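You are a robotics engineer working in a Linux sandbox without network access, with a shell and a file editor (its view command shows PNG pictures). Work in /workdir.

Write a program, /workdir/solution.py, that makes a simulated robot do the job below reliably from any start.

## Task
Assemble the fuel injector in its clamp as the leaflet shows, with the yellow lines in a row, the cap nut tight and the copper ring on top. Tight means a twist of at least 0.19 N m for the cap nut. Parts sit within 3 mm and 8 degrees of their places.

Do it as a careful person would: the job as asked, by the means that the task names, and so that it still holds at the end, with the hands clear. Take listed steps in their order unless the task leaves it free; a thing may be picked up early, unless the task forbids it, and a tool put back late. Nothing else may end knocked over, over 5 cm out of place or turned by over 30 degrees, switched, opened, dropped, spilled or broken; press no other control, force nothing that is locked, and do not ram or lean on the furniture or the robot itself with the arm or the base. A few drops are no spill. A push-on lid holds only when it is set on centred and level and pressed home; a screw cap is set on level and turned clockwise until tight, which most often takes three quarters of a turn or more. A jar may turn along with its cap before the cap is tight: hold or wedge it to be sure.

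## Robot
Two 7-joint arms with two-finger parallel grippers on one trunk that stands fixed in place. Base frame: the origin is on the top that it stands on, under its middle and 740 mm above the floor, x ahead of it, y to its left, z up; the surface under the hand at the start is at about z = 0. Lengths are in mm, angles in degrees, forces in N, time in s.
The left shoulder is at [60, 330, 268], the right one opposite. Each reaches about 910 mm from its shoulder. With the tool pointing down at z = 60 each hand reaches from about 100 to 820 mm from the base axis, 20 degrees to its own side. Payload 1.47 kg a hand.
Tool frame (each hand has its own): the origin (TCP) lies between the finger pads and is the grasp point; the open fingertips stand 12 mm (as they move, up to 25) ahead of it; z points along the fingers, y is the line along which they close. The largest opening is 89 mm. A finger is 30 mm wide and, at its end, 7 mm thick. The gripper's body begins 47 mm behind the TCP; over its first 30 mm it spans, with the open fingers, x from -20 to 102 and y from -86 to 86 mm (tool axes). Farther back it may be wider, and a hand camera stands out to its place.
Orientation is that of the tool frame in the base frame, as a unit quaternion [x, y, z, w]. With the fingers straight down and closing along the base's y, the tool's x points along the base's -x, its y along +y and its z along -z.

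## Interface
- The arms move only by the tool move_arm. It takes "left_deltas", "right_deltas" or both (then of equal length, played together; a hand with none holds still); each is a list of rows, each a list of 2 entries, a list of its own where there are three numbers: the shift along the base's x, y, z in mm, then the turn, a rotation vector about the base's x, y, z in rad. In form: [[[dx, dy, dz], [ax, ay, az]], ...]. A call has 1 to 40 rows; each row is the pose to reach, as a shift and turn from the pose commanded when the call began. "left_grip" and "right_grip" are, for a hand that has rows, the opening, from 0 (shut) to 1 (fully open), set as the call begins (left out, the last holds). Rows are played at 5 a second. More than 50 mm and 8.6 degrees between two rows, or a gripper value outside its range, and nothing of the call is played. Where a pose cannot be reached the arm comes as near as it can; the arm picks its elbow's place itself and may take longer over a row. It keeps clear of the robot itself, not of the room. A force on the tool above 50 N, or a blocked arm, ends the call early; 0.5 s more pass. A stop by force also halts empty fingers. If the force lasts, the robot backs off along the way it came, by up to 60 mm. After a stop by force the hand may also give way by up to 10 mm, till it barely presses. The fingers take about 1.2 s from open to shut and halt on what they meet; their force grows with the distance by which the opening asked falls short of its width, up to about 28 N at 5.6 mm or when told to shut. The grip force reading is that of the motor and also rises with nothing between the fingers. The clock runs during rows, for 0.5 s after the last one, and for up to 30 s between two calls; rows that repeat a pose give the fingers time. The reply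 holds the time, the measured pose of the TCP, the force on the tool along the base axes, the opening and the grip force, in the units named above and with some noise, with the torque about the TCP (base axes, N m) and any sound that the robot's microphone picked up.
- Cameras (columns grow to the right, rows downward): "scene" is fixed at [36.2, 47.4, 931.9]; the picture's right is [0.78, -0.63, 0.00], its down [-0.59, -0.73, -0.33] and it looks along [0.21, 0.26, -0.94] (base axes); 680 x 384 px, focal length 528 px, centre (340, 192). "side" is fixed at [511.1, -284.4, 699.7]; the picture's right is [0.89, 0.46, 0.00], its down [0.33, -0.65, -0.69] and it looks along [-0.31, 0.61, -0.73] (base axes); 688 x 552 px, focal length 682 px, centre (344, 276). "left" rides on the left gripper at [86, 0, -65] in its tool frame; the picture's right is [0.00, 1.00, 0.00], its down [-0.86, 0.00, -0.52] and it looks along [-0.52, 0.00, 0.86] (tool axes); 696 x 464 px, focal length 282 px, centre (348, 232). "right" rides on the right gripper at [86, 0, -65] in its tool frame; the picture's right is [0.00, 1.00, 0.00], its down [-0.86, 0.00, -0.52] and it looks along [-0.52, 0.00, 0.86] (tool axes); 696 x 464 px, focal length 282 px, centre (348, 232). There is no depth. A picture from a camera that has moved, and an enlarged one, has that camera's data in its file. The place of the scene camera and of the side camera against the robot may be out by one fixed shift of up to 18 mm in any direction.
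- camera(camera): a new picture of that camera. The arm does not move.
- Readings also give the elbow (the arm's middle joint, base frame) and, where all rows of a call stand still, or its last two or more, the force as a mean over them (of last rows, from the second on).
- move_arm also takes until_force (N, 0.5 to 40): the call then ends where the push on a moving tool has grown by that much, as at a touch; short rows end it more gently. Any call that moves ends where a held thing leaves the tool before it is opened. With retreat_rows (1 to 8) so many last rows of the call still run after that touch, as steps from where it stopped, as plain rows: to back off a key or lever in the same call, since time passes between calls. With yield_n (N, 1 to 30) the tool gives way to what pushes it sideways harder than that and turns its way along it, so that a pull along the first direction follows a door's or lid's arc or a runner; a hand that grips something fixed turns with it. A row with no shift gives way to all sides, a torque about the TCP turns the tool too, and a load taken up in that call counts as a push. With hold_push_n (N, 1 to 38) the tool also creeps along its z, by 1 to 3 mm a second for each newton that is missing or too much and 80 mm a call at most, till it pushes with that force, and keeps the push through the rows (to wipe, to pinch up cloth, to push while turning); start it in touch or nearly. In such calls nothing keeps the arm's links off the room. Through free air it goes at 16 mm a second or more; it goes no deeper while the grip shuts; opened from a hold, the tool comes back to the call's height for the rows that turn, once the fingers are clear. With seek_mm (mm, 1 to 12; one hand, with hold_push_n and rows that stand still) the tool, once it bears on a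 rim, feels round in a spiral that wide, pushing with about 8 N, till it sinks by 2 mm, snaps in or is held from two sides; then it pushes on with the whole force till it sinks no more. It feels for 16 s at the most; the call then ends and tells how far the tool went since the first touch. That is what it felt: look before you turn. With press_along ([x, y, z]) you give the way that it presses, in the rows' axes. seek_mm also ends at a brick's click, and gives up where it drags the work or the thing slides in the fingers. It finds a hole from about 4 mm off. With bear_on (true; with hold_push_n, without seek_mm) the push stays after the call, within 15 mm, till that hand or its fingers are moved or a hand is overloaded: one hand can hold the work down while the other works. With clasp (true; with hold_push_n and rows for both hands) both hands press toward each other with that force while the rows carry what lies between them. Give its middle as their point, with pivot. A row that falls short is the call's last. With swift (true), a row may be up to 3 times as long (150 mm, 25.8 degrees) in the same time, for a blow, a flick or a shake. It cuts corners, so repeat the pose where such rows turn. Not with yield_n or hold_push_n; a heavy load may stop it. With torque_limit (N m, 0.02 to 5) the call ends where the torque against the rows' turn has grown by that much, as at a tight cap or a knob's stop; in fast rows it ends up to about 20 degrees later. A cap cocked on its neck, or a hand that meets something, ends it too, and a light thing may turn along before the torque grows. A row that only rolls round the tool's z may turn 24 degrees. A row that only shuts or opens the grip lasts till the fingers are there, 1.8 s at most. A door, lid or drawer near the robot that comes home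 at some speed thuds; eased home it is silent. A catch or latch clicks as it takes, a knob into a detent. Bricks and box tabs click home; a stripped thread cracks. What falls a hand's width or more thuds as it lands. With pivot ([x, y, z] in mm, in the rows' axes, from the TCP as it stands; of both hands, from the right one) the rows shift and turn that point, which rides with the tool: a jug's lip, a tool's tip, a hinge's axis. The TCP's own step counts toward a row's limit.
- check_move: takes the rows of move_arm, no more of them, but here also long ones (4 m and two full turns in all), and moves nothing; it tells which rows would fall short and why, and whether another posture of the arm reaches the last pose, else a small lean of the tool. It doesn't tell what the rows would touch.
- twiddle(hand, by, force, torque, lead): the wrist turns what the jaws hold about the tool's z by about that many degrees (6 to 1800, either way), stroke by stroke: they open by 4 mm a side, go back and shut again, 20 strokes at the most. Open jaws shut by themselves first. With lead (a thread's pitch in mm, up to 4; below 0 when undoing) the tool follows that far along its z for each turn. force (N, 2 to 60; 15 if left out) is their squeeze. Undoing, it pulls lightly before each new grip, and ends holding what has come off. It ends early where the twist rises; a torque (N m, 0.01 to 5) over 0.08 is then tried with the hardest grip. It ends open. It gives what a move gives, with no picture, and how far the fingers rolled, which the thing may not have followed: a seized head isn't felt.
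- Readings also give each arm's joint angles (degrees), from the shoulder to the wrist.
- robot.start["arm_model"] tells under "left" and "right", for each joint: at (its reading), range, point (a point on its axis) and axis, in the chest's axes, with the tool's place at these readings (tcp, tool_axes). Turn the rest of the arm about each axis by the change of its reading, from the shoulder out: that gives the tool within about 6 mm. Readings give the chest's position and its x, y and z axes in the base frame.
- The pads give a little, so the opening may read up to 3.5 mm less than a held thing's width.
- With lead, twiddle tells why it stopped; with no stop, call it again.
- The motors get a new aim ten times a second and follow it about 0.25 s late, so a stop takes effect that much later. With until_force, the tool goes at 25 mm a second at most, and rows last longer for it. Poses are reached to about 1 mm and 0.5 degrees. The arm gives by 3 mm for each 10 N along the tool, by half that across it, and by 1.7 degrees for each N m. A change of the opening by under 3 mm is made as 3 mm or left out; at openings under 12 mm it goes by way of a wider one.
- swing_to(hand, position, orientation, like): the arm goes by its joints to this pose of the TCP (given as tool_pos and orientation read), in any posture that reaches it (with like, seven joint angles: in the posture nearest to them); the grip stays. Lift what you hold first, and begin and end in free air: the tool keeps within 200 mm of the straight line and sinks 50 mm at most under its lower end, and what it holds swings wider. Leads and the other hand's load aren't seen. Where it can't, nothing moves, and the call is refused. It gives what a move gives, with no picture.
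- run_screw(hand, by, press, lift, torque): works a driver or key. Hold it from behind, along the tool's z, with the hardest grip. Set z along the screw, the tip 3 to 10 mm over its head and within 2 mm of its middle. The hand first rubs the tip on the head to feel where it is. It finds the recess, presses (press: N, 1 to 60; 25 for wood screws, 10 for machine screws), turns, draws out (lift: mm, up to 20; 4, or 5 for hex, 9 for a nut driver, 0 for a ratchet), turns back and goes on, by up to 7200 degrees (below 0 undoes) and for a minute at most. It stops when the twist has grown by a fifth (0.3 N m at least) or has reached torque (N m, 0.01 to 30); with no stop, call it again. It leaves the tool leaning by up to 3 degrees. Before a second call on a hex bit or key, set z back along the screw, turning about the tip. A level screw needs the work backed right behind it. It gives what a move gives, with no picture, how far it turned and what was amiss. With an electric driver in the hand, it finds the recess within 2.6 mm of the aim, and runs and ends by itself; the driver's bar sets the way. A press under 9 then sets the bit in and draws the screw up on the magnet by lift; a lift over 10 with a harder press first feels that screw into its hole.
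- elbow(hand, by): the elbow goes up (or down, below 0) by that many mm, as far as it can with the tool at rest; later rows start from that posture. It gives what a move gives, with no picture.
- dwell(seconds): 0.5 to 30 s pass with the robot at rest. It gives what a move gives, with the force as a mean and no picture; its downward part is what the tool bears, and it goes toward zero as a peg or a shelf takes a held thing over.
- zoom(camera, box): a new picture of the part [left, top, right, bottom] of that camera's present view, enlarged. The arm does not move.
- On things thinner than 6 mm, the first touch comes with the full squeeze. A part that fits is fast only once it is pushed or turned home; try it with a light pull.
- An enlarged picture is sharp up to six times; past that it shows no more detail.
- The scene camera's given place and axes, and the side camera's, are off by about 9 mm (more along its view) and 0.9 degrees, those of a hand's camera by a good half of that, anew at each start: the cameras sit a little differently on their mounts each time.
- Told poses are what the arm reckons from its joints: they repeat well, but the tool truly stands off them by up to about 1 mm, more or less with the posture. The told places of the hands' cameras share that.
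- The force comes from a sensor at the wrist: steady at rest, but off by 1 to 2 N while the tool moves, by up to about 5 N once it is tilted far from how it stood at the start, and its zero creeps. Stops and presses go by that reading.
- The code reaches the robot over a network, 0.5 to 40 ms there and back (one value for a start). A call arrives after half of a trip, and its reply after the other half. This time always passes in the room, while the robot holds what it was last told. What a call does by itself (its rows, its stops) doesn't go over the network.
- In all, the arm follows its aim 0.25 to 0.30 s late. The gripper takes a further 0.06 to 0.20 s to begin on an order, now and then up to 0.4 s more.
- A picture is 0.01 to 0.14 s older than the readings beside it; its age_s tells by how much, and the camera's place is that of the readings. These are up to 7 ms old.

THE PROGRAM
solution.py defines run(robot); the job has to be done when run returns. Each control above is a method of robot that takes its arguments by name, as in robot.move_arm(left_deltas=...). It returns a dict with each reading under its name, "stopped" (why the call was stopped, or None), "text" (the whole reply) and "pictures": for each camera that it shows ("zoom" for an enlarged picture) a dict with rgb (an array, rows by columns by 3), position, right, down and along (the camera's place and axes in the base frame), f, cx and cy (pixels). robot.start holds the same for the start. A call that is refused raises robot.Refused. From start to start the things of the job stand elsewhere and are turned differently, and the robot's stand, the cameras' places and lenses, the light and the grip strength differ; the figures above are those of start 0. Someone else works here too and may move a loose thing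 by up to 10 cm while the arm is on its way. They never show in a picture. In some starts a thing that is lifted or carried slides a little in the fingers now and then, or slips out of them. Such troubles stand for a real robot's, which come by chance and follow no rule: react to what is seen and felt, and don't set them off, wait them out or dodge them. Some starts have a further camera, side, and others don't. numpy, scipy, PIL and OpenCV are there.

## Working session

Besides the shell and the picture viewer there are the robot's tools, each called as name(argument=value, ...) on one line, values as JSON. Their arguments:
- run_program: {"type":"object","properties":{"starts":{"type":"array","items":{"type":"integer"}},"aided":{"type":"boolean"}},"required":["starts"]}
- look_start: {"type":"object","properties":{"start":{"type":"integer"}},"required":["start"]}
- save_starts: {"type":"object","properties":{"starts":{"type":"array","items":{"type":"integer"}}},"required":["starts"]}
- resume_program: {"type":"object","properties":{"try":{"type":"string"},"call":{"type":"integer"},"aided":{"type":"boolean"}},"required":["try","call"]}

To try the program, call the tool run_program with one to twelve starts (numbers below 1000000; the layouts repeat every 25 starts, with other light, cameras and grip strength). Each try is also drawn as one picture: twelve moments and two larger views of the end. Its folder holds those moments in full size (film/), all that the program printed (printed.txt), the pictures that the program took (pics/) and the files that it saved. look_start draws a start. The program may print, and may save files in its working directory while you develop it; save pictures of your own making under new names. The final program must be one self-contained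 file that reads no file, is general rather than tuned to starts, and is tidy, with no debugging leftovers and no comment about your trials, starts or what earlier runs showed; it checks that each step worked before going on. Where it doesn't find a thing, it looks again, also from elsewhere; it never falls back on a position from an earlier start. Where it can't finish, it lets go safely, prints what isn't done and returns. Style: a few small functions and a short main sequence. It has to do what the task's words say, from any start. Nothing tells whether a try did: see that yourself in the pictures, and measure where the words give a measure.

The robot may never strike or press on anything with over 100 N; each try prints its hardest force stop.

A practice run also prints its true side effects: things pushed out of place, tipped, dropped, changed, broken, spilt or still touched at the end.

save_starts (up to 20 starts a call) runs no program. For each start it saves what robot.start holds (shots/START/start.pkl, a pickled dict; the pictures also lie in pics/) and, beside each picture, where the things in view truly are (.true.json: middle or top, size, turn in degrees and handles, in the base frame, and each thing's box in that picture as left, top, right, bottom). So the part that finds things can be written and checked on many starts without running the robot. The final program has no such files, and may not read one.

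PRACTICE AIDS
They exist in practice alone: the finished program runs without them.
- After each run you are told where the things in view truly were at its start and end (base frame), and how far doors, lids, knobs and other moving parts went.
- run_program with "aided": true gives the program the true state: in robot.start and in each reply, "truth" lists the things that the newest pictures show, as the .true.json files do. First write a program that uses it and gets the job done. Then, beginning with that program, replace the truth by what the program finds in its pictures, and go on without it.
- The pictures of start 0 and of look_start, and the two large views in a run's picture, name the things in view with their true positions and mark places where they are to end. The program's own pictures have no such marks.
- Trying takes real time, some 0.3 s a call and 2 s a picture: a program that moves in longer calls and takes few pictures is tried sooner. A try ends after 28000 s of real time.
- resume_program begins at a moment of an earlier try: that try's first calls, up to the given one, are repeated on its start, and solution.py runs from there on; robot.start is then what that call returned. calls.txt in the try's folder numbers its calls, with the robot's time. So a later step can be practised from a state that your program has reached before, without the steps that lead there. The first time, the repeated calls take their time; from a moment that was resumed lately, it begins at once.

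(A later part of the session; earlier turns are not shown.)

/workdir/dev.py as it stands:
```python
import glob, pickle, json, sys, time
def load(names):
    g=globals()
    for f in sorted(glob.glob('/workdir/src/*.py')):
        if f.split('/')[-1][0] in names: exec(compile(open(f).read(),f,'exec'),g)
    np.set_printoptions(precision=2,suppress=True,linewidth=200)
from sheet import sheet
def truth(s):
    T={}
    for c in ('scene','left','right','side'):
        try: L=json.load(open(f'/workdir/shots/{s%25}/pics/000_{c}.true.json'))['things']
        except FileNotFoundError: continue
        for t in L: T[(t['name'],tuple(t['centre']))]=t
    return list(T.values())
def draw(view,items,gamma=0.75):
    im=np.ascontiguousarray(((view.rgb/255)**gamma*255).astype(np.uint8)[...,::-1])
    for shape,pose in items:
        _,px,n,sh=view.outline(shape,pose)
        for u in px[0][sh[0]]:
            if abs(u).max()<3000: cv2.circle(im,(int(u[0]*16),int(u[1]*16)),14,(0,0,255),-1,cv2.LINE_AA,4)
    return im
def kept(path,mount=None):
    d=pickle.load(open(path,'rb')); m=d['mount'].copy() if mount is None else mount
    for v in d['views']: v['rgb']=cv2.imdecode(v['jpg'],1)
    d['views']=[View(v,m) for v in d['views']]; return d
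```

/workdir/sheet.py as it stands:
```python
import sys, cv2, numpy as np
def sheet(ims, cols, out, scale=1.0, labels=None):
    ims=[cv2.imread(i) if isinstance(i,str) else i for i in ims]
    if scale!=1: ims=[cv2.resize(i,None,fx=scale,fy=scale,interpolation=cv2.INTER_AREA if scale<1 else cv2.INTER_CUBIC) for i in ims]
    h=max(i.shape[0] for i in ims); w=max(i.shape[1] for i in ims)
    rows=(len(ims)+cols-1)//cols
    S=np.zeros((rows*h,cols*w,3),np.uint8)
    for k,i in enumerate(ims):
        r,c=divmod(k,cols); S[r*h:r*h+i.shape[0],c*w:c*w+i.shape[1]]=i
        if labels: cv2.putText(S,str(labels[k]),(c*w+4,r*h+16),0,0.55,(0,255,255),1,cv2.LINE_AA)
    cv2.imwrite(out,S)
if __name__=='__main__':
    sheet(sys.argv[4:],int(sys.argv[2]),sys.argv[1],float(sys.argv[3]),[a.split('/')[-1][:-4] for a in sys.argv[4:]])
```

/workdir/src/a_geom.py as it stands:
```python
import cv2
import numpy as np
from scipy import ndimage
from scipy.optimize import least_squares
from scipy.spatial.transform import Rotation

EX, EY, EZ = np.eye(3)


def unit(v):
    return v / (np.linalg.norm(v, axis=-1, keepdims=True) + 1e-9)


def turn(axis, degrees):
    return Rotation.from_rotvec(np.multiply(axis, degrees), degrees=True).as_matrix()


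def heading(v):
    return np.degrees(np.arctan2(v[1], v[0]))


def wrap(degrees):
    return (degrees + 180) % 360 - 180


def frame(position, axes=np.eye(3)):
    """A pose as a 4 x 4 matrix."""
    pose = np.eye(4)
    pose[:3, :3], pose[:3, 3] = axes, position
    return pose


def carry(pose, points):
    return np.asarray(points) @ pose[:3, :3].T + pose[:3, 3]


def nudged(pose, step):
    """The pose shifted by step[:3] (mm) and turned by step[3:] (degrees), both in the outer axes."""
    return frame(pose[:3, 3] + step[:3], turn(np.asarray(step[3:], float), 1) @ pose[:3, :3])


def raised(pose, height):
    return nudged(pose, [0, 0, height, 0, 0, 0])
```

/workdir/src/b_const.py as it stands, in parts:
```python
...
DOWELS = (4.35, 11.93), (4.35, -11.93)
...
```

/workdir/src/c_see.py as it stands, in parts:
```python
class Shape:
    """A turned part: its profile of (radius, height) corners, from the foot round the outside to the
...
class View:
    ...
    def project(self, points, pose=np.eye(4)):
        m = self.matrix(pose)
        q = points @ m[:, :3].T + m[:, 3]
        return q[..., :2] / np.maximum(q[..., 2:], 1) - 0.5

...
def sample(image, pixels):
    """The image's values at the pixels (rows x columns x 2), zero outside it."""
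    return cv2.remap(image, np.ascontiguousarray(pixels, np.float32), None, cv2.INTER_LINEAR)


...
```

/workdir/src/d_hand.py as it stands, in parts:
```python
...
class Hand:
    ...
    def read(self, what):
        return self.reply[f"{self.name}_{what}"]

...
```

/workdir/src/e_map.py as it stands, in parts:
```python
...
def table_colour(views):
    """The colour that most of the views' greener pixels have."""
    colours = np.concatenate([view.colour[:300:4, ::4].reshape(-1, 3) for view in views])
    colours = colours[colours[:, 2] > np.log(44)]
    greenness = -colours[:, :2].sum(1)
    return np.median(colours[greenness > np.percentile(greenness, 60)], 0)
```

run_program(starts=[25,26,27,28,29,31,32,34,35,36,37,38], aided=true)

```text
start 25: the program ran to its end; ended at 124 s after 74 calls; force stops 0; side effects: none; picture: runs/025_start25/film.png
truly, at the start (base frame, mm): spacer sleeve middle [420.0, 277.0, 7.0], turned -21.0 degrees; spring middle [311.0, 501.0, 16.0], turned -36.0 degrees; thrust piece middle [203.0, 150.0, 10.0], turned -31.0 degrees; stop disc middle [250.0, 86.0, 6.0], turned -87.0 degrees; nozzle needle middle [285.0, 422.0, 31.0], turned -80.0 degrees; nozzle middle [130.0, 230.0, 30.0], turned 79.0 degrees; copper ring middle [268.0, -50.0, 18.0], turned -79.0 degrees; cap nut middle [108.0, 109.0, 22.0], turned 108.0 degrees; injector leaflet middle [564.0, 182.0, 133.0], turned -97.0 degrees; ring peg middle [268.0, -50.0, 11.0], turned -79.0 degrees; corroded disc middle [383.0, -251.0, 37.0], turned -95.0 degrees; valve bonnet middle [276.0, -201.0, 23.0], turned -95.0 degrees
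truly, at the end (base frame, mm): spacer sleeve middle [420.0, 277.0, 7.0], turned -21.0 degrees; spring middle [311.0, 501.0, 16.0], turned -36.0 degrees; thrust piece middle [203.0, 150.0, 10.0], turned -31.0 degrees; dowel pin middle [293.0, 373.0, 19.0], turned -80.0 degrees; dowel pin middle [301.0, 323.0, 19.0], turned -80.0 degrees; stop disc middle [250.0, 86.0, 6.0], turned -87.0 degrees; nozzle needle middle [285.0, 422.0, 31.0], turned -80.0 degrees; nozzle middle [130.0, 230.0, 30.0], turned 79.0 degrees; copper ring middle [268.0, -50.0, 18.0], turned -79.0 degrees; cap nut middle [108.0, 109.0, 22.0], turned 108.0 degrees; parts holder middle [321.0, 377.0, 14.0], turned -80.0 degrees; new disc middle [255.0, -335.0, 37.0], turned -95.0 degrees; valve leaflet middle [523.0, -534.0, 133.0], turned -95.0 degrees; corroded disc middle [383.0, -251.0, 37.0], turned -95.0 degrees; valve bonnet middle [276.0, -201.0, 23.0], turned -95.0 degrees; injector leaflet middle [564.0, 182.0, 133.0], turned -97.0 degrees

start 26: the program ran to its end; ended at 128 s after 71 calls; force stops 0; side effects: none; picture: runs/025_start26/film.png
truly, at the start (base frame, mm): spacer sleeve middle [153.0, 518.0, 7.0], turned -5.0 degrees; spring middle [333.0, 474.0, 32.0], turned -28.0 degrees; thrust piece middle [180.0, 209.0, 10.0], turned -27.0 degrees; dowel pin middle [297.0, 480.0, 19.0], turned -87.0 degrees; stop disc middle [212.0, 507.0, 6.0], turned 14.0 degrees; nozzle needle middle [291.0, 580.0, 31.0], turned -87.0 degrees; nozzle middle [363.0, 339.0, 30.0], turned 133.0 degrees; copper ring middle [265.0, 224.0, 18.0], turned -93.0 degrees; cap nut middle [183.0, 364.0, 22.0], turned 23.0 degrees; injector leaflet middle [520.0, 256.0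, 133.0], turned -85.0 degrees; valve bonnet middle [331.0, -77.0, 23.0], turned -84.0 degrees; corroded disc middle [445.0, -106.0, 37.0], turned -84.0 degrees; ring peg middle [265.0, 224.0, 11.0], turned -93.0 degrees; new disc middle [335.0, -213.0, 37.0], turned -84.0 degrees
truly, at the end (base frame, mm): spacer sleeve middle [153.0, 518.0, 7.0], turned -5.0 degrees; spring middle [333.0, 474.0, 32.0], turned -28.0 degrees; thrust piece middle [180.0, 209.0, 10.0], turned -27.0 degrees; dowel pin middle [297.0, 480.0, 19.0], turned -87.0 degrees; stop disc middle [212.0, 507.0, 6.0], turned 14.0 degrees; nozzle needle middle [291.0, 580.0, 31.0], turned -87.0 degrees; nozzle middle [363.0, 339.0, 30.0], turned 133.0 degrees; copper ring middle [265.0, 224.0, 18.0], turned -93.0 degrees; cap nut middle [183.0, 364.0, 22.0], turned 23.0 degrees; parts holder middle [322.0, 532.0, 14.0], turned -87.0 degrees; ring peg middle [265.0, 224.0, 11.0], turned -93.0 degrees; new disc middle [335.0, -213.0, 37.0], turned -84.0 degrees; scrap tray middle [384.0, -590.0, 15.0], turned -84.0 degrees; valve leaflet middle [635.0, -358.0, 133.0], turned -84.0 degrees; injector leaflet middle [520.0, 256.0, 133.0], turned -85.0 degrees

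start 27: the program ran to its end; ended at 131 s after 73 calls; force stops 0; side effects: none; picture: runs/025_start27/film.png
truly, at the start (base frame, mm): spacer sleeve middle [331.0, 503.0, 7.0], turned 90.0 degrees; spring middle [232.0, 384.0, 16.0], turned 73.0 degrees; thrust piece middle [193.0, 140.0, 10.0], turned -82.0 degrees; dowel pin middle [356.0, 346.0, 19.0], turned -100.0 degrees; dowel pin middle [348.0, 297.0, 19.0], turned -100.0 degrees; stop disc middle [400.0, 67.0, 6.0], turned 54.0 degrees; nozzle needle middle [364.0, 395.0, 31.0], turned -100.0 degrees; nozzle middle [434.0, 141.0, 30.0], turned -60.0 degrees; copper ring middle [135.0, 58.0, 18.0], turned -55.0 degrees; cap nut middle [151.0, -79.0, 22.0], turned -110.0 degrees; parts holder middle [384.0, 341.0, 14.0], turned -100.0 degrees; injector leaflet middle [574.0, 178.0, 133.0], turned -90.0 degrees; valve bonnet middle [339.0, -222.0, 23.0], turned -91.0 degrees; corroded disc middle [448.0, -264.0, 37.0], turned -91.0 degrees
truly, at the end (base frame, mm): spacer sleeve middle [331.0, 503.0, 7.0], turned 90.0 degrees; spring middle [232.0, 384.0, 16.0], turned 73.0 degrees; thrust piece middle [193.0, 140.0, 10.0], turned -82.0 degrees; dowel pin middle [356.0, 346.0, 19.0], turned -100.0 degrees; dowel pin middle [348.0, 297.0, 19.0], turned -100.0 degrees; stop disc middle [400.0, 67.0, 6.0], turned 54.0 degrees; nozzle needle middle [364.0, 395.0, 31.0], turned -100.0 degrees; nozzle middle [434.0, 141.0, 30.0], turned -60.0 degrees; copper ring middle [135.0, 58.0, 18.0], turned -55.0 degrees; cap nut middle [151.0, -79.0, 22.0], turned -110.0 degrees; parts holder middle [384.0, 341.0, 14.0], turned -100.0 degrees; new disc middle [326.0, -357.0, 37.0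], turned -91.0 degrees; valve bonnet middle [339.0, -222.0, 23.0], turned -91.0 degrees; corroded disc middle [448.0, -264.0, 37.0], turned -91.0 degrees; injector leaflet middle [574.0, 178.0, 133.0], turned -90.0 degrees; valve leaflet middle [606.0, -537.0, 133.0], turned -91.0 degrees

start 28: the program ran to its end; ended at 141 s after 75 calls; force stops 0; side effects: none; picture: runs/025_start28/film.png
truly, at the start (base frame, mm): spacer sleeve middle [160.0, 461.0, 7.0], turned 106.0 degrees; spring middle [301.0, 700.0, 8.0], turned 112.0 degrees; thrust piece middle [286.0, 409.0, 10.0], turned -94.0 degrees; dowel pin middle [229.0, 556.0, 19.0], turned -80.0 degrees; stop disc middle [52.0, 523.0, 6.0], turned -162.0 degrees; nozzle needle middle [211.0, 654.0, 31.0], turned -80.0 degrees; nozzle middle [24.0, 418.0, 30.0], turned 137.0 degrees; copper ring middle [173.0, 135.0, 18.0], turned -83.0 degrees; cap nut middle [294.0, 241.0, 22.0], turned -154.0 degrees; corroded disc middle [366.0, -47.0, 37.0], turned -86.0 degrees; valve bonnet middle [254.0, -14.0, 23.0], turned -86.0 degrees; parts holder middle [248.0, 610.0, 14.0], turned -80.0 degrees; new disc middle [252.0, -149.0, 37.0], turned -86.0 degrees; ring peg middle [173.0, 135.0, 11.0], turned -83.0 degrees
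truly, at the end (base frame, mm): spacer sleeve middle [160.0, 461.0, 7.0], turned 106.0 degrees; spring middle [301.0, 700.0, 8.0], turned 112.0 degrees; thrust piece middle [286.0, 409.0, 10.0], turned -94.0 degrees; dowel pin middle [229.0, 556.0, 19.0], turned -80.0 degrees; stop disc middle [52.0, 523.0, 6.0], turned -162.0 degrees; nozzle needle middle [211.0, 654.0, 31.0], turned -80.0 degrees; nozzle middle [24.0, 418.0, 30.0], turned 137.0 degrees; copper ring middle [173.0, 135.0, 18.0], turned -83.0 degrees; cap nut middle [294.0, 241.0, 22.0], turned -154.0 degrees; parts holder middle [248.0, 610.0, 14.0], turned -80.0 degrees; scrap tray middle [286.0, -528.0, 15.0], turned -86.0 degrees; valve leaflet middle [546.0, -306.0, 133.0], turned -86.0 degrees; new disc middle [252.0, -149.0, 37.0], turned -86.0 degrees; ring peg middle [173.0, 135.0, 11.0], turned -83.0 degrees

start 29: the program ran to its end; ended at 123 s after 72 calls; force stops 0; side effects: none; picture: runs/025_start29/film.png
truly, at the start (base frame, mm): spacer sleeve middle [425.0, 382.0, 7.0], turned 126.0 degrees; spring middle [320.0, 246.0, 26.0], turned -55.0 degrees; thrust piece middle [126.0, 65.0, 10.0], turned -81.0 degrees; dowel pin middle [285.0, 375.0, 19.0], turned -82.0 degrees; dowel pin middle [292.0, 325.0, 19.0], turned -82.0 degrees; stop disc middle [397.0, 60.0, 6.0], turned -76.0 degrees; nozzle needle middle [278.0, 424.0, 31.0], turned -82.0 degrees; nozzle middle [197.0, 149.0, 30.0], turned 139.0 degrees; copper ring middle [229.0, -4.0, 18.0], turned -129.0 degrees; cap nut middle [400.0, -143.0, 22.0], turned -144.0 degrees; injector leaflet middle [580.0, 130.0, 133.0], turned -100.0 degrees; parts holder middle [313.0, 379.0, 14.0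], turned -82.0 degrees; ring peg middle [229.0, -4.0, 11.0], turned -129.0 degrees
truly, at the end (base frame, mm): spacer sleeve middle [425.0, 382.0, 7.0], turned 126.0 degrees; spring middle [320.0, 246.0, 26.0], turned -55.0 degrees; thrust piece middle [126.0, 65.0, 10.0], turned -81.0 degrees; dowel pin middle [285.0, 375.0, 19.0], turned -82.0 degrees; dowel pin middle [292.0, 325.0, 19.0], turned -82.0 degrees; stop disc middle [397.0, 60.0, 6.0], turned -76.0 degrees; nozzle needle middle [278.0, 424.0, 31.0], turned -82.0 degrees; nozzle middle [197.0, 149.0, 30.0], turned 139.0 degrees; copper ring middle [229.0, -4.0, 18.0], turned -129.0 degrees; cap nut middle [400.0, -143.0, 22.0], turned -144.0 degrees; parts holder middle [313.0, 379.0, 14.0], turned -82.0 degrees; new disc middle [269.0, -355.0, 37.0], turned -96.0 degrees; corroded disc middle [398.0, -272.0, 37.0], turned -96.0 degrees; valve bonnet middle [292.0, -221.0, 23.0], turned -96.0 degrees; valve leaflet middle [534.0, -557.0, 133.0], turned -96.0 degrees; injector leaflet middle [580.0, 130.0, 133.0], turned -100.0 degrees

start 31: the program ran to its end; ended at 130 s after 74 calls; force stops 0; side effects: none; picture: runs/025_start31/film.png
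truly, at the start (base frame, mm): spacer sleeve middle [244.0, 161.0, 7.0], turned 31.0 degrees; spring middle [414.0, 65.0, 16.0], turned 9.0 degrees; thrust piece middle [338.0, 451.0, 10.0], turned 170.0 degrees; dowel pin middle [384.0, 354.0, 19.0], turned -104.0 degrees; dowel pin middle [372.0, 305.0, 19.0], turned -104.0 degrees; stop disc middle [289.0, 37.0, 6.0], turned -31.0 degrees; nozzle needle middle [396.0, 402.0, 31.0], turned -104.0 degrees; nozzle middle [175.0, 299.0, 30.0], turned 112.0 degrees; copper ring middle [113.0, 22.0, 18.0], turned -97.0 degrees; cap nut middle [440.0, 198.0, 22.0], turned -6.0 degrees; injector leaflet middle [595.0, 225.0, 133.0], turned -96.0 degrees; parts holder middle [411.0, 347.0, 14.0], turned -104.0 degrees; corroded disc middle [367.0, -301.0, 37.0], turned -99.0 degrees; valve bonnet middle [264.0, -245.0, 23.0], turned -99.0 degrees
truly, at the end (base frame, mm): spacer sleeve middle [244.0, 161.0, 7.0], turned 31.0 degrees; spring middle [414.0, 65.0, 16.0], turned 9.0 degrees; thrust piece middle [338.0, 451.0, 10.0], turned 170.0 degrees; dowel pin middle [384.0, 354.0, 19.0], turned -104.0 degrees; dowel pin middle [372.0, 305.0, 19.0], turned -104.0 degrees; stop disc middle [289.0, 37.0, 6.0], turned -31.0 degrees; nozzle needle middle [396.0, 402.0, 31.0], turned -104.0 degrees; nozzle middle [175.0, 299.0, 30.0], turned 112.0 degrees; copper ring middle [113.0, 22.0, 18.0], turned -97.0 degrees; cap nut middle [440.0, 198.0, 22.0], turned -6.0 degrees; parts holder middle [411.0, 347.0, 14.0], turned -104.0 degrees; new disc middle [233.0, -376.0, 37.0], turned -99.0 degrees; corroded disc middle [367.0, -301.0, 37.0], turned -99.0 degrees; injector leaflet middle [595.0, 225.0, 133.0], turned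 -96.0 degrees; valve bonnet middle [264.0, -245.0, 23.0], turned -99.0 degrees; valve leaflet middle [486.0, -594.0, 133.0], turned -99.0 degrees

start 32: the program ran to its end; ended at 146 s after 76 calls; force stops 0; side effects: none; picture: runs/025_start32/film.png
truly, at the start (base frame, mm): spacer sleeve middle [268.0, 526.0, 8.0], turned -75.0 degrees; spring middle [127.0, 520.0, 16.0], turned -101.0 degrees; thrust piece middle [255.0, 651.0, 10.0], turned -27.0 degrees; dowel pin middle [173.0, 533.0, 19.0], turned -76.0 degrees; dowel pin middle [185.0, 484.0, 19.0], turned -76.0 degrees; stop disc middle [164.0, 254.0, 6.0], turned 133.0 degrees; nozzle needle middle [161.0, 581.0, 31.0], turned -76.0 degrees; nozzle middle [321.0, 471.0, 30.0], turned 84.0 degrees; copper ring middle [94.0, 223.0, 18.0], turned -42.0 degrees; cap nut middle [430.0, 200.0, 22.0], turned -20.0 degrees; corroded disc middle [475.0, -37.0, 37.0], turned -76.0 degrees; valve bonnet middle [359.0, -24.0, 23.0], turned -76.0 degrees; new disc middle [381.0, -158.0, 37.0], turned -76.0 degrees; parts holder middle [200.0, 539.0, 14.0], turned -76.0 degrees; valve leaflet middle [698.0, -260.0, 133.0], turned -76.0 degrees
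truly, at the end (base frame, mm): spacer sleeve middle [268.0, 526.0, 8.0], turned -75.0 degrees; spring middle [127.0, 520.0, 16.0], turned -101.0 degrees; thrust piece middle [255.0, 651.0, 10.0], turned -27.0 degrees; dowel pin middle [173.0, 533.0, 19.0], turned -76.0 degrees; dowel pin middle [185.0, 484.0, 19.0], turned -76.0 degrees; stop disc middle [164.0, 254.0, 6.0], turned 133.0 degrees; nozzle needle middle [161.0, 581.0, 31.0], turned -76.0 degrees; nozzle middle [321.0, 471.0, 30.0], turned 84.0 degrees; copper ring middle [94.0, 223.0, 18.0], turned -42.0 degrees; cap nut middle [430.0, 200.0, 22.0], turned -20.0 degrees; parts holder middle [200.0, 539.0, 14.0], turned -76.0 degrees; ring peg middle [94.0, 223.0, 11.0], turned -42.0 degrees; injector leaflet middle [461.0, 537.0, 133.0], turned -73.0 degrees; scrap tray middle [481.0, -524.0, 15.0], turned -76.0 degrees; new disc middle [381.0, -158.0, 37.0], turned -76.0 degrees

start 34: the program ran to its end; ended at 126 s after 74 calls; force stops 0; side effects: none; picture: runs/025_start34/film.png
truly, at the start (base frame, mm): spacer sleeve middle [351.0, 423.0, 23.0], turned -97.0 degrees; spring middle [395.0, 352.0, 16.0], turned 79.0 degrees; thrust piece middle [239.0, 329.0, 10.0], turned 114.0 degrees; dowel pin middle [302.0, 457.0, 19.0], turned -78.0 degrees; dowel pin middle [313.0, 408.0, 19.0], turned -78.0 degrees; stop disc middle [130.0, 147.0, 6.0], turned -94.0 degrees; nozzle needle middle [291.0, 506.0, 31.0], turned -78.0 degrees; nozzle middle [276.0, 89.0, 30.0], turned 147.0 degrees; copper ring middle [109.0, 74.0, 18.0], turned -97.0 degrees; cap nut middle [210.0, 180.0, 22.0], turned 18.0 degrees; parts holder middle [330.0, 463.0, 14.0], turned -78.0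 degrees; valve bonnet middle [327.0, -166.0, 23.0], turned -86.0 degrees; injector leaflet middle [556.0, 320.0, 133.0], turned -86.0 degrees; ring peg middle [109.0, 74.0, 11.0], turned -97.0 degrees; corroded disc middle [439.0, -197.0, 37.0], turned -86.0 degrees
truly, at the end (base frame, mm): spacer sleeve middle [351.0, 423.0, 23.0], turned -97.0 degrees; spring middle [395.0, 352.0, 16.0], turned 79.0 degrees; thrust piece middle [239.0, 329.0, 10.0], turned 114.0 degrees; dowel pin middle [302.0, 457.0, 19.0], turned -78.0 degrees; dowel pin middle [313.0, 408.0, 19.0], turned -78.0 degrees; stop disc middle [130.0, 147.0, 6.0], turned -94.0 degrees; nozzle needle middle [291.0, 506.0, 31.0], turned -78.0 degrees; nozzle middle [276.0, 89.0, 30.0], turned 147.0 degrees; copper ring middle [109.0, 74.0, 18.0], turned -97.0 degrees; cap nut middle [210.0, 180.0, 22.0], turned 18.0 degrees; parts holder middle [330.0, 463.0, 14.0], turned -78.0 degrees; injector leaflet middle [556.0, 320.0, 133.0], turned -86.0 degrees; new disc middle [327.0, -301.0, 37.0], turned -86.0 degrees; valve bonnet middle [327.0, -166.0, 23.0], turned -86.0 degrees; corroded disc middle [439.0, -197.0, 37.0], turned -86.0 degrees; scrap tray middle [366.0, -679.0, 15.0], turned -86.0 degrees

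start 35: the program ran to its end; ended at 137 s after 76 calls; force stops 0; side effects: none; picture: runs/025_start35/film.png
truly, at the start (base frame, mm): spacer sleeve middle [300.0, 600.0, 7.0], turned 48.0 degrees; spring middle [154.0, 629.0, 16.0], turned 63.0 degrees; thrust piece middle [344.0, 416.0, 10.0], turned 145.0 degrees; dowel pin middle [89.0, 537.0, 19.0], turned -89.0 degrees; dowel pin middle [90.0, 487.0, 19.0], turned -89.0 degrees; stop disc middle [309.0, 195.0, 6.0], turned 143.0 degrees; nozzle needle middle [88.0, 587.0, 31.0], turned -89.0 degrees; nozzle middle [226.0, 508.0, 30.0], turned 93.0 degrees; copper ring middle [98.0, 194.0, 18.0], turned -64.0 degrees; cap nut middle [269.0, 278.0, 22.0], turned 105.0 degrees; corroded disc middle [429.0, -70.0, 37.0], turned -82.0 degrees; valve bonnet middle [315.0, -45.0, 23.0], turned -82.0 degrees; parts holder middle [117.0, 538.0, 14.0], turned -89.0 degrees; new disc middle [323.0, -180.0, 37.0], turned -82.0 degrees
truly, at the end (base frame, mm): spacer sleeve middle [300.0, 600.0, 7.0], turned 48.0 degrees; spring middle [154.0, 629.0, 16.0], turned 63.0 degrees; thrust piece middle [344.0, 416.0, 10.0], turned 145.0 degrees; dowel pin middle [89.0, 537.0, 19.0], turned -89.0 degrees; stop disc middle [309.0, 195.0, 6.0], turned 143.0 degrees; nozzle needle middle [88.0, 587.0, 31.0], turned -89.0 degrees; nozzle middle [226.0, 508.0, 30.0], turned 93.0 degrees; copper ring middle [98.0, 194.0, 18.0], turned -64.0 degrees; cap nut middle [269.0, 278.0, 22.0], turned 105.0 degrees; parts holder middle [117.0, 538.0, 14.0], turned -89.0 degrees; scrap tray middle [382.0, -555.0, 15.0], turned -82.0 degrees; new disc middle [323.0, -180.0, 37.0], turned -82.0 degrees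; valve leaflet middle [627.0, -316.0, 133.0], turned -82.0 degrees; ring peg middle [98.0, 194.0, 11.0], turned -64.0 degrees; injector leaflet middle [501.0, 416.0, 133.0], turned -82.0 degrees

start 36: the program ran to its end; ended at 131 s after 72 calls; force stops 0; side effects: none; picture: runs/025_start36/film.png
truly, at the start (base frame, mm): spacer sleeve middle [312.0, 250.0, 17.0], turned 70.0 degrees; spring middle [322.0, 355.0, 16.0], turned -29.0 degrees; thrust piece middle [186.0, 300.0, 10.0], turned 111.0 degrees; dowel pin middle [406.0, 444.0, 19.0], turned -101.0 degrees; stop disc middle [291.0, 4.0, 6.0], turned 34.0 degrees; nozzle needle middle [426.0, 542.0, 31.0], turned -101.0 degrees; nozzle middle [380.0, 143.0, 30.0], turned 104.0 degrees; copper ring middle [185.0, 178.0, 18.0], turned -105.0 degrees; cap nut middle [436.0, -46.0, 22.0], turned -34.0 degrees; injector leaflet middle [598.0, 247.0, 133.0], turned -105.0 degrees; valve bonnet middle [292.0, -129.0, 23.0], turned -103.0 degrees; ring peg middle [185.0, 178.0, 11.0], turned -105.0 degrees; corroded disc middle [390.0, -193.0, 37.0], turned -103.0 degrees; parts holder middle [443.0, 488.0, 14.0], turned -101.0 degrees; new disc middle [252.0, -259.0, 37.0], turned -103.0 degrees
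truly, at the end (base frame, mm): spacer sleeve middle [312.0, 250.0, 17.0], turned 70.0 degrees; spring middle [322.0, 355.0, 16.0], turned -29.0 degrees; thrust piece middle [186.0, 300.0, 10.0], turned 111.0 degrees; dowel pin middle [416.0, 493.0, 19.0], turned -101.0 degrees; dowel pin middle [406.0, 444.0, 19.0], turned -101.0 degrees; stop disc middle [291.0, 4.0, 6.0], turned 34.0 degrees; nozzle needle middle [426.0, 542.0, 31.0], turned -101.0 degrees; nozzle middle [380.0, 143.0, 30.0], turned 104.0 degrees; copper ring middle [185.0, 178.0, 18.0], turned -105.0 degrees; cap nut middle [436.0, -46.0, 22.0], turned -34.0 degrees; parts holder middle [443.0, 488.0, 14.0], turned -101.0 degrees; valve leaflet middle [490.0, -493.0, 133.0], turned -103.0 degrees; injector leaflet middle [598.0, 247.0, 133.0], turned -105.0 degrees; new disc middle [252.0, -259.0, 37.0], turned -103.0 degrees; corroded disc middle [390.0, -193.0, 37.0], turned -103.0 degrees; scrap tray middle [177.0, -631.0, 15.0], turned -103.0 degrees

start 37: the program ran to its end; ended at 125 s after 74 calls; force stops 0; side effects: none; picture: runs/025_start37/film.png
truly, at the start (base frame, mm): spacer sleeve middle [367.0, 394.0, 7.0], turned 70.0 degrees; spring middle [385.0, 221.0, 16.0], turned 122.0 degrees; thrust piece middle [165.0, 197.0, 10.0], turned -102.0 degrees; stop disc middle [420.0, 274.0, 6.0], turned 117.0 degrees; nozzle needle middle [181.0, 396.0, 31.0], turned -75.0 degrees; nozzle middle [455.0, 127.0, 30.0], turned 166.0 degrees; copper ring middle [362.0, -25.0, 18.0], turned -122.0 degrees; cap nut middle [194.0, 17.0, 22.0], turned -162.0 degrees; ring peg middle [362.0, -25.0, 11.0], turned -122.0 degrees; injector leaflet middle [605.0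, 166.0, 133.0], turned -86.0 degrees; valve bonnet middle [369.0, -188.0, 23.0], turned -85.0 degrees; corroded disc middle [482.0, -219.0, 37.0], turned -85.0 degrees; parts holder middle [220.0, 355.0, 14.0], turned -75.0 degrees
truly, at the end (base frame, mm): spacer sleeve middle [367.0, 394.0, 7.0], turned 70.0 degrees; spring middle [385.0, 221.0, 16.0], turned 122.0 degrees; thrust piece middle [165.0, 197.0, 10.0], turned -102.0 degrees; dowel pin middle [193.0, 348.0, 19.0], turned -75.0 degrees; stop disc middle [420.0, 274.0, 6.0], turned 117.0 degrees; nozzle needle middle [181.0, 396.0, 31.0], turned -75.0 degrees; nozzle middle [455.0, 127.0, 30.0], turned 166.0 degrees; copper ring middle [362.0, -25.0, 18.0], turned -122.0 degrees; cap nut middle [194.0, 17.0, 22.0], turned -162.0 degrees; parts holder middle [220.0, 355.0, 14.0], turned -75.0 degrees; new disc middle [370.0, -324.0, 37.0], turned -85.0 degrees; valve bonnet middle [369.0, -188.0, 23.0], turned -85.0 degrees; corroded disc middle [482.0, -219.0, 37.0], turned -85.0 degrees; valve leaflet middle [667.0, -475.0, 133.0], turned -85.0 degrees

start 38: the program ran to its end; ended at 126 s after 72 calls; force stops 0; side effects: none; picture: runs/025_start38/film.png
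truly, at the start (base frame, mm): spacer sleeve middle [474.0, 467.0, 23.0], turned 30.0 degrees; spring middle [501.0, 422.0, 16.0], turned -168.0 degrees; thrust piece middle [373.0, 132.0, 10.0], turned -76.0 degrees; dowel pin middle [417.0, 465.0, 19.0], turned -106.0 degrees; dowel pin middle [403.0, 417.0, 19.0], turned -106.0 degrees; stop disc middle [254.0, 259.0, 6.0], turned 176.0 degrees; nozzle needle middle [431.0, 513.0, 31.0], turned -106.0 degrees; nozzle middle [190.0, 332.0, 30.0], turned 77.0 degrees; copper ring middle [172.0, 161.0, 18.0], turned -66.0 degrees; cap nut middle [254.0, 147.0, 22.0], turned 17.0 degrees; parts holder middle [444.0, 457.0, 14.0], turned -106.0 degrees; injector leaflet middle [621.0, 224.0, 133.0], turned -103.0 degrees; valve bonnet middle [280.0, -152.0, 23.0], turned -103.0 degrees; ring peg middle [172.0, 161.0, 11.0], turned -66.0 degrees; corroded disc middle [378.0, -216.0, 37.0], turned -103.0 degrees
truly, at the end (base frame, mm): spacer sleeve middle [474.0, 467.0, 23.0], turned 30.0 degrees; spring middle [501.0, 422.0, 16.0], turned -168.0 degrees; thrust piece middle [373.0, 132.0, 10.0], turned -76.0 degrees; dowel pin middle [417.0, 465.0, 19.0], turned -106.0 degrees; dowel pin middle [403.0, 417.0, 19.0], turned -106.0 degrees; stop disc middle [254.0, 259.0, 6.0], turned 176.0 degrees; nozzle needle middle [431.0, 513.0, 31.0], turned -106.0 degrees; nozzle middle [190.0, 332.0, 30.0], turned 77.0 degrees; copper ring middle [172.0, 161.0, 18.0], turned -66.0 degrees; cap nut middle [254.0, 147.0, 22.0], turned 17.0 degrees; parts holder middle [444.0, 457.0, 14.0], turned -106.0 degrees; valve leaflet middle [478.0, -515.0, 133.0], turned -103.0 degrees; new disc middle [240.0, -282.0, 37.0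], turned -103.0 degrees; injector leaflet middle [621.0, 224.0, 133.0], turned -103.0 degrees; corroded disc middle [378.0, -216.0, 37.0], turned -103.0 degrees; valve bonnet middle [280.0, -152.0, 23.0], turned -103.0 degrees
```

```bash
cd /workdir && for d in runs/025*; do echo $d $(cat $d/log.txt); done
```

```text
runs/025_start25 body [292.25 208.68 100.4 ] 174.78 0.82 [-4.24 3.21 -1.43 0.1 0.13 0.14] real 93.2 74
runs/025_start26 body [268.62 328.21 100.4 ] -174.14 0.93 [-5.78 2.28 2.95 -0.04 -0.17 -0.12] real 92.99 71
runs/025_start27 body [326.96 188.25 100.4 ] 178.86 0.94 [ 0.9 -1.33 2.27 0.08 0.2 0.04] real 96.18 73
runs/025_start28 body [208.68 394.07 100.4 ] -176.31 0.94 [ 1.21 -2.66 -4.01 -0.34 -0.25 0.09] real 102.9 75
runs/025_start29 body [312.39 188.64 100.4 ] 174.33 0.85 [ 4.43 -3.35 3.12 0.15 0.25 -0.18] real 92.03 72
runs/025_start31 body [309.11 163.74 100.4 ] 170.95 0.87 [ 4.86 3.78 -0.22 0.04 -0.17 0.07] real 96.08 74
runs/025_start32 body [241.84 368.97 100.4 ] -166.24 0.89 [ 4.38 1.62 -4.51 -0.7 0.22 -0.08] real 103.96 76
runs/025_start34 body [274.9 241.14 100.4 ] -175.73 0.92 [ 5.82 1.25 3.53 -0.18 0.56 0.31] real 90.91 74
runs/025_start35 body [241.8 359.22 100.4 ] -172.68 0.94 [ 1.7 2.88 -5.56 0.28 0.19 -0.22] real 96.79 76
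runs/025_start36 body [363.82 274.42 100.4 ] 167.06 0.9 [-1.17 -0.29 -5.96 -0.07 -0.4 -0.23] real 94.68 72
runs/025_start37 body [315.19 218.92 100.4 ] -175.42 0.93 [4.86 3.38 2.61 0.64 0.21 0.25] real 90.85 74
runs/025_start38 body [349.84 252.79 100.4 ] 167.38 0.75 [ 2.19 1.34 -6.13 -0.05 0.09 0.02] real 91.35 72
```

```bash
cd /workdir && cat >> dev.py <<'EOF'
def datasets(pat='runs/02[45]_*'):
    for d in sorted(glob.glob(pat),key=lambda d:int(d.split('start')[1])):
        s=int(d.split('start')[1]); m=pickle.load(open(sorted(glob.glob(d+'/k*body.pkl'))[-1],'rb'))['mount']
        L=open(d+'/log.txt').read().split('body [')[1].replace(']',' ').split(); B=frame([float(x) for x in L[:3]],turn(EZ,float(L[3])))
        yield s,d,m,B
def true_pose(t):
    h={'spacer sleeve':13,'spring':31,'cap nut':60}.get(t['name'],t['size'][2])
    A=turn(EZ,t['yaw']-90)@(turn(EY,90) if t['tilt']>45 else np.eye(3))
    return frame(np.array(t['centre'])-A[:,2]*h/2,A)
EOF
cat > e7.py <<'EOF'
import dev; dev.load('abcdefg'); from dev import *
C={}; ims=[]
for s,d,m,B in datasets():
    D=kept(d+'/k001_survey.pkl',m); V=D['views']; tb=table_colour(V); print(s,tb,end='; ')
    for n,r,z in (('spacer sleeve',6.4,13),('spring',6.4,31),('thrust piece',4,19),('stop disc',8,12),('nozzle',13,18),('cap nut',15,30),('copper ring',13,4)):
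        t=D['truth'][n][0]; P=true_pose(t); a=np.linspace(0,6.28,12); pts=np.c_[r*np.cos(a),r*np.sin(a),0*a+z]
        if t['tilt']>45: pts[:,2]=z/2 if n!='cap nut' else 30
        vs=sorted(V,key=lambda v:np.linalg.norm(v.project(P[:3,3])-[348,150]))[:3]
        C.setdefault(n,[]).append(np.median(np.concatenate([sample(v.colour,v.project(pts,P)[None])[0] for v in vs]),0)-tb)
        u=vs[0].project(np.array(t['centre'])); ims.append((n,cv2.getRectSubPix(draw(vs[0],[]),(64,64),tuple(u))))
print()
for n in C: print(n,np.min(C[n],0),np.median(C[n],0),np.max(C[n],0))
sheet([i for n in C for k,i in ims if k==n],14,'v/a.png',1.6)
EOF
python e7.py
```

```text
25 [-0.14 -0.23  4.5 ]; 26 [-0.2  -0.16  4.65]; 27 [-0.18 -0.2   4.55]; 28 [-0.18 -0.21  4.65]; 29 [-0.18 -0.23  4.77]; 30 [-0.14 -0.24  4.52]; 31 [-0.16 -0.22  4.61]; 32 [-0.19 -0.2   4.73]; 33 [-0.14 -0.28  4.6 ]; 34 [-0.15 -0.26  4.43]; 35 [-0.17 -0.21  4.57]; 36 [-0.16 -0.19  4.54]; 37 [-0.1  -0.27  4.54]; 38 [-0.1  -0.27  4.45]; 
spacer sleeve [ 0.26 -0.54 -0.27] [ 0.33 -0.34  0.04] [ 0.39 -0.28  0.66]
spring [-0.3   0.17 -1.21] [-0.1   0.46 -0.19] [-0.02  0.62  0.03]
thrust piece [0.19 0.08 0.03] [0.21 0.15 0.49] [0.22 0.17 0.84]
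stop disc [0.14 0.12 0.07] [0.21 0.16 0.64] [0.23 0.22 1.01]
nozzle [ 0.18  0.04 -1.29] [ 0.2   0.17 -0.17] [0.28 0.19 0.27]
cap nut [ 0.17  0.07 -1.42] [ 0.2   0.2  -0.76] [ 0.27  0.21 -0.52]
copper ring [ 0.41 -0.28 -0.71] [ 0.66 -0.25  0.22] [ 0.68 -0.15  0.76]
```

View /workdir/v/a.png

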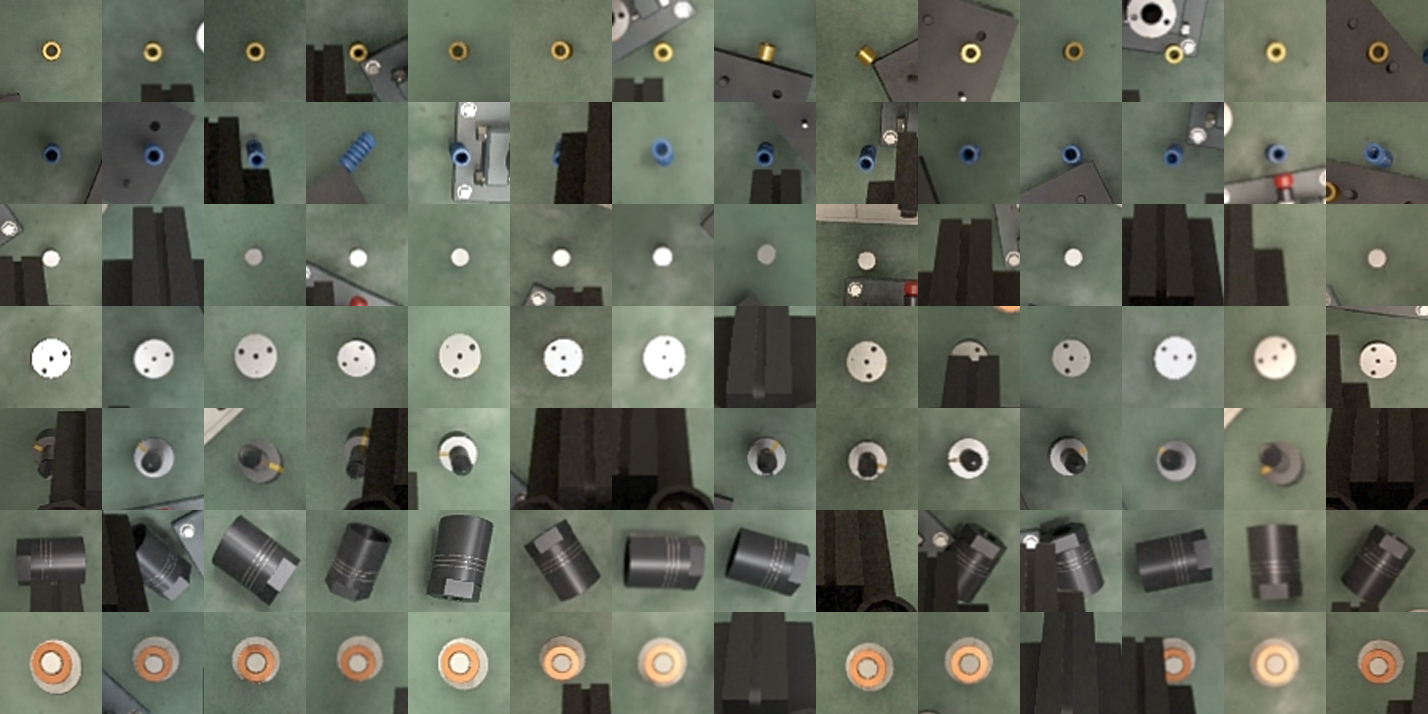

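```bash
cd /workdir && cat > src/f_parts.py <<'EOF'
def rectangle(half_x, half_y, near_z, far_z):
    return np.array([(-half_x, -half_y, near_z), (-half_x, half_y, near_z), (half_x, half_y, far_z),
                     (half_x, -half_y, far_z)], float)


def tube(outer, inner, height):
    return Shape([(inner, 1), (inner, 0), (outer, 0), (outer, height), (inner, height), (inner, height - 1)])


def drilled(z, bore):
    return [(0, 0, z, bore), (-12.7, 0, z, 1.05), *((x, y, z, 2.75) for x, y in DOWELS)]


BODY = Shape([(0, -8), (17.4, -8), (17.4, 0), (0, 0)], drilled(0, 8.45))
HOLDER = Shape([(0, 0)], [(0, 28, 28, 4), (-50, 28, 23, 4), (50, 28, 16, 4.5)], rectangle(78, 52, 16, 16))
LEAFLET = Shape([(0, 0)], corners=rectangle(96, 210, 0, 265) + 96 * EX)

# Blocks that stand on the table: x, y, half length, half width, corner radius, top.
CLAMP_BLOCKS = [(0, 0, 49, 58, 0, 10), (1, 0, 25, 36, 0, 37), (-28, 0, 28, 13, 0, 73),
                *((x, 0, 8, 43, 0, 32) for x in (-20, 20)), *((x, y, 0, 0, 7, 18) for x in (-39, 39) for y in (-48, 48))]
HOLDER_BLOCKS = [(0, 0, 78, 52, 0, 16), (0, 28, 0, 0, 4, 28), (-50, 28, 0, 0, 4, 23)]
LEAFLET_BLOCKS = [(x + 6, 0, 6, 210, 2, 1.37 * (x + 12)) for x in range(0, 192, 12)]

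# Colours, as logarithms of red and of blue over green, less those of the table.
STEEL, BRASS, BLUE, COPPER = (0.2, 0.16), (0.33, -0.38), (-0.13, 0.48), (0.62, -0.24)


@dataclass(eq=False)
class Part:
    name: str
    shape: Shape
    colour: tuple
    seat: tuple  # where its foot belongs, from the middle of the body's top
    width: float  # where it is gripped
    free: float  # length above its foot that the fingers leave free
    keyed: bool = False  # its yellow line has to meet the body's
    slots: tuple = ()  # where it may stand in the parts holder
    perch: float = 0.0  # height of the peg that it may sit on


SLEEVE = Part("spacer sleeve", tube(7.8, 5, 13), BRASS, (0, 0, -56.4), 15.3, 4.5)
SPRING = Part("spring", tube(7.8, 4.9, 31), BLUE, (0, 0, -43.4), 15.8, 16)
THRUST = Part("thrust piece", Shape([(0, 0), (4.2, 0), (4.2, 8), (7.8, 8), (7.6, 19), (0, 19)]),
              STEEL, (0, 0, -20.4), 15.8, 11.5)
PINS = [Part("dowel pin", Shape([(0, 0), (1.6, 0), (2.4, 2.5), (2.4, 27.5), (1.6, 30), (0, 30)]),
             STEEL, (x, y, -10), 4.8, 14.5, slots=((0, -28, 4), (50, -28, 4))) for x, y in DOWELS]
DISC = Part("stop disc", Shape([(0, 0), (17.4, 0), (17.4, 12), (0, 12)], drilled(12, 2.55)),
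            STEEL, (0, 0, 0), 34.9, 2.5, keyed=True)
NEEDLE = Part("nozzle needle", Shape([(0, 0), (1.4, 0), (2.25, 3), (2.25, 11.6), (4, 11.6), (4, 33), (3.2, 36),
                                      (3.2, 47), (0.4, 52.6), (0, 52.6)]),
              STEEL, (0, 0, 0.4), 8, 23, slots=((-50, -28, 4.4),))
NOZZLE = Part("nozzle", Shape([(0, 0), (17.35, 0), (17.35, 18.4), (8.9, 18.4), (8.9, 49), (3.3, 56), (1.2, 60), (0, 60)]),
              STEEL, (0, 0, 12), 17.7, 22, keyed=True)
NUT = Part("cap nut", Shape([(18.6, 1), (18.6, 0), (21.9, 0), (21.9, 48), (20.7, 48), (20.7, 60), (9.8, 60), (9.8, 59)]),
           STEEL, (0, 0, -12), 43.4, 10)
RING = Part("copper ring", tube(16.4, 9.65, 4), COPPER, (0, 0, 41.6), 32.8, -2, perch=16)
PARTS = [SLEEVE, SPRING, THRUST, *PINS, DISC, NEEDLE, NOZZLE, NUT, RING]
EOF
sed -i '1i from dataclasses import dataclass\n' src/a_geom.py
cat > e7.py <<'EOF'
import dev; dev.load('abcdefg'); from dev import *
ims=[]
for s,d,m,B in list(datasets())[:6]:
    for n,part,sc in (('dowel-pin',PINS[0],300),('nozzle-needle',NEEDLE,400),('cap-nut',NUT,464)):
        D=kept(glob.glob(d+f'/k*{n}.pkl')[0],m); 
        for v in D['views'][:1+(n!='cap-nut')]: ims.append(cv2.resize(cv2.getRectSubPix(draw(v,[]),(sc,sc),(348,232)),(230,230),interpolation=cv2.INTER_AREA))
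sheet([ims[j*5+i] for i in range(5) for j in range(6)],6,'v/a.png')
EOF
python e7.py
```

```text
(no output)
```

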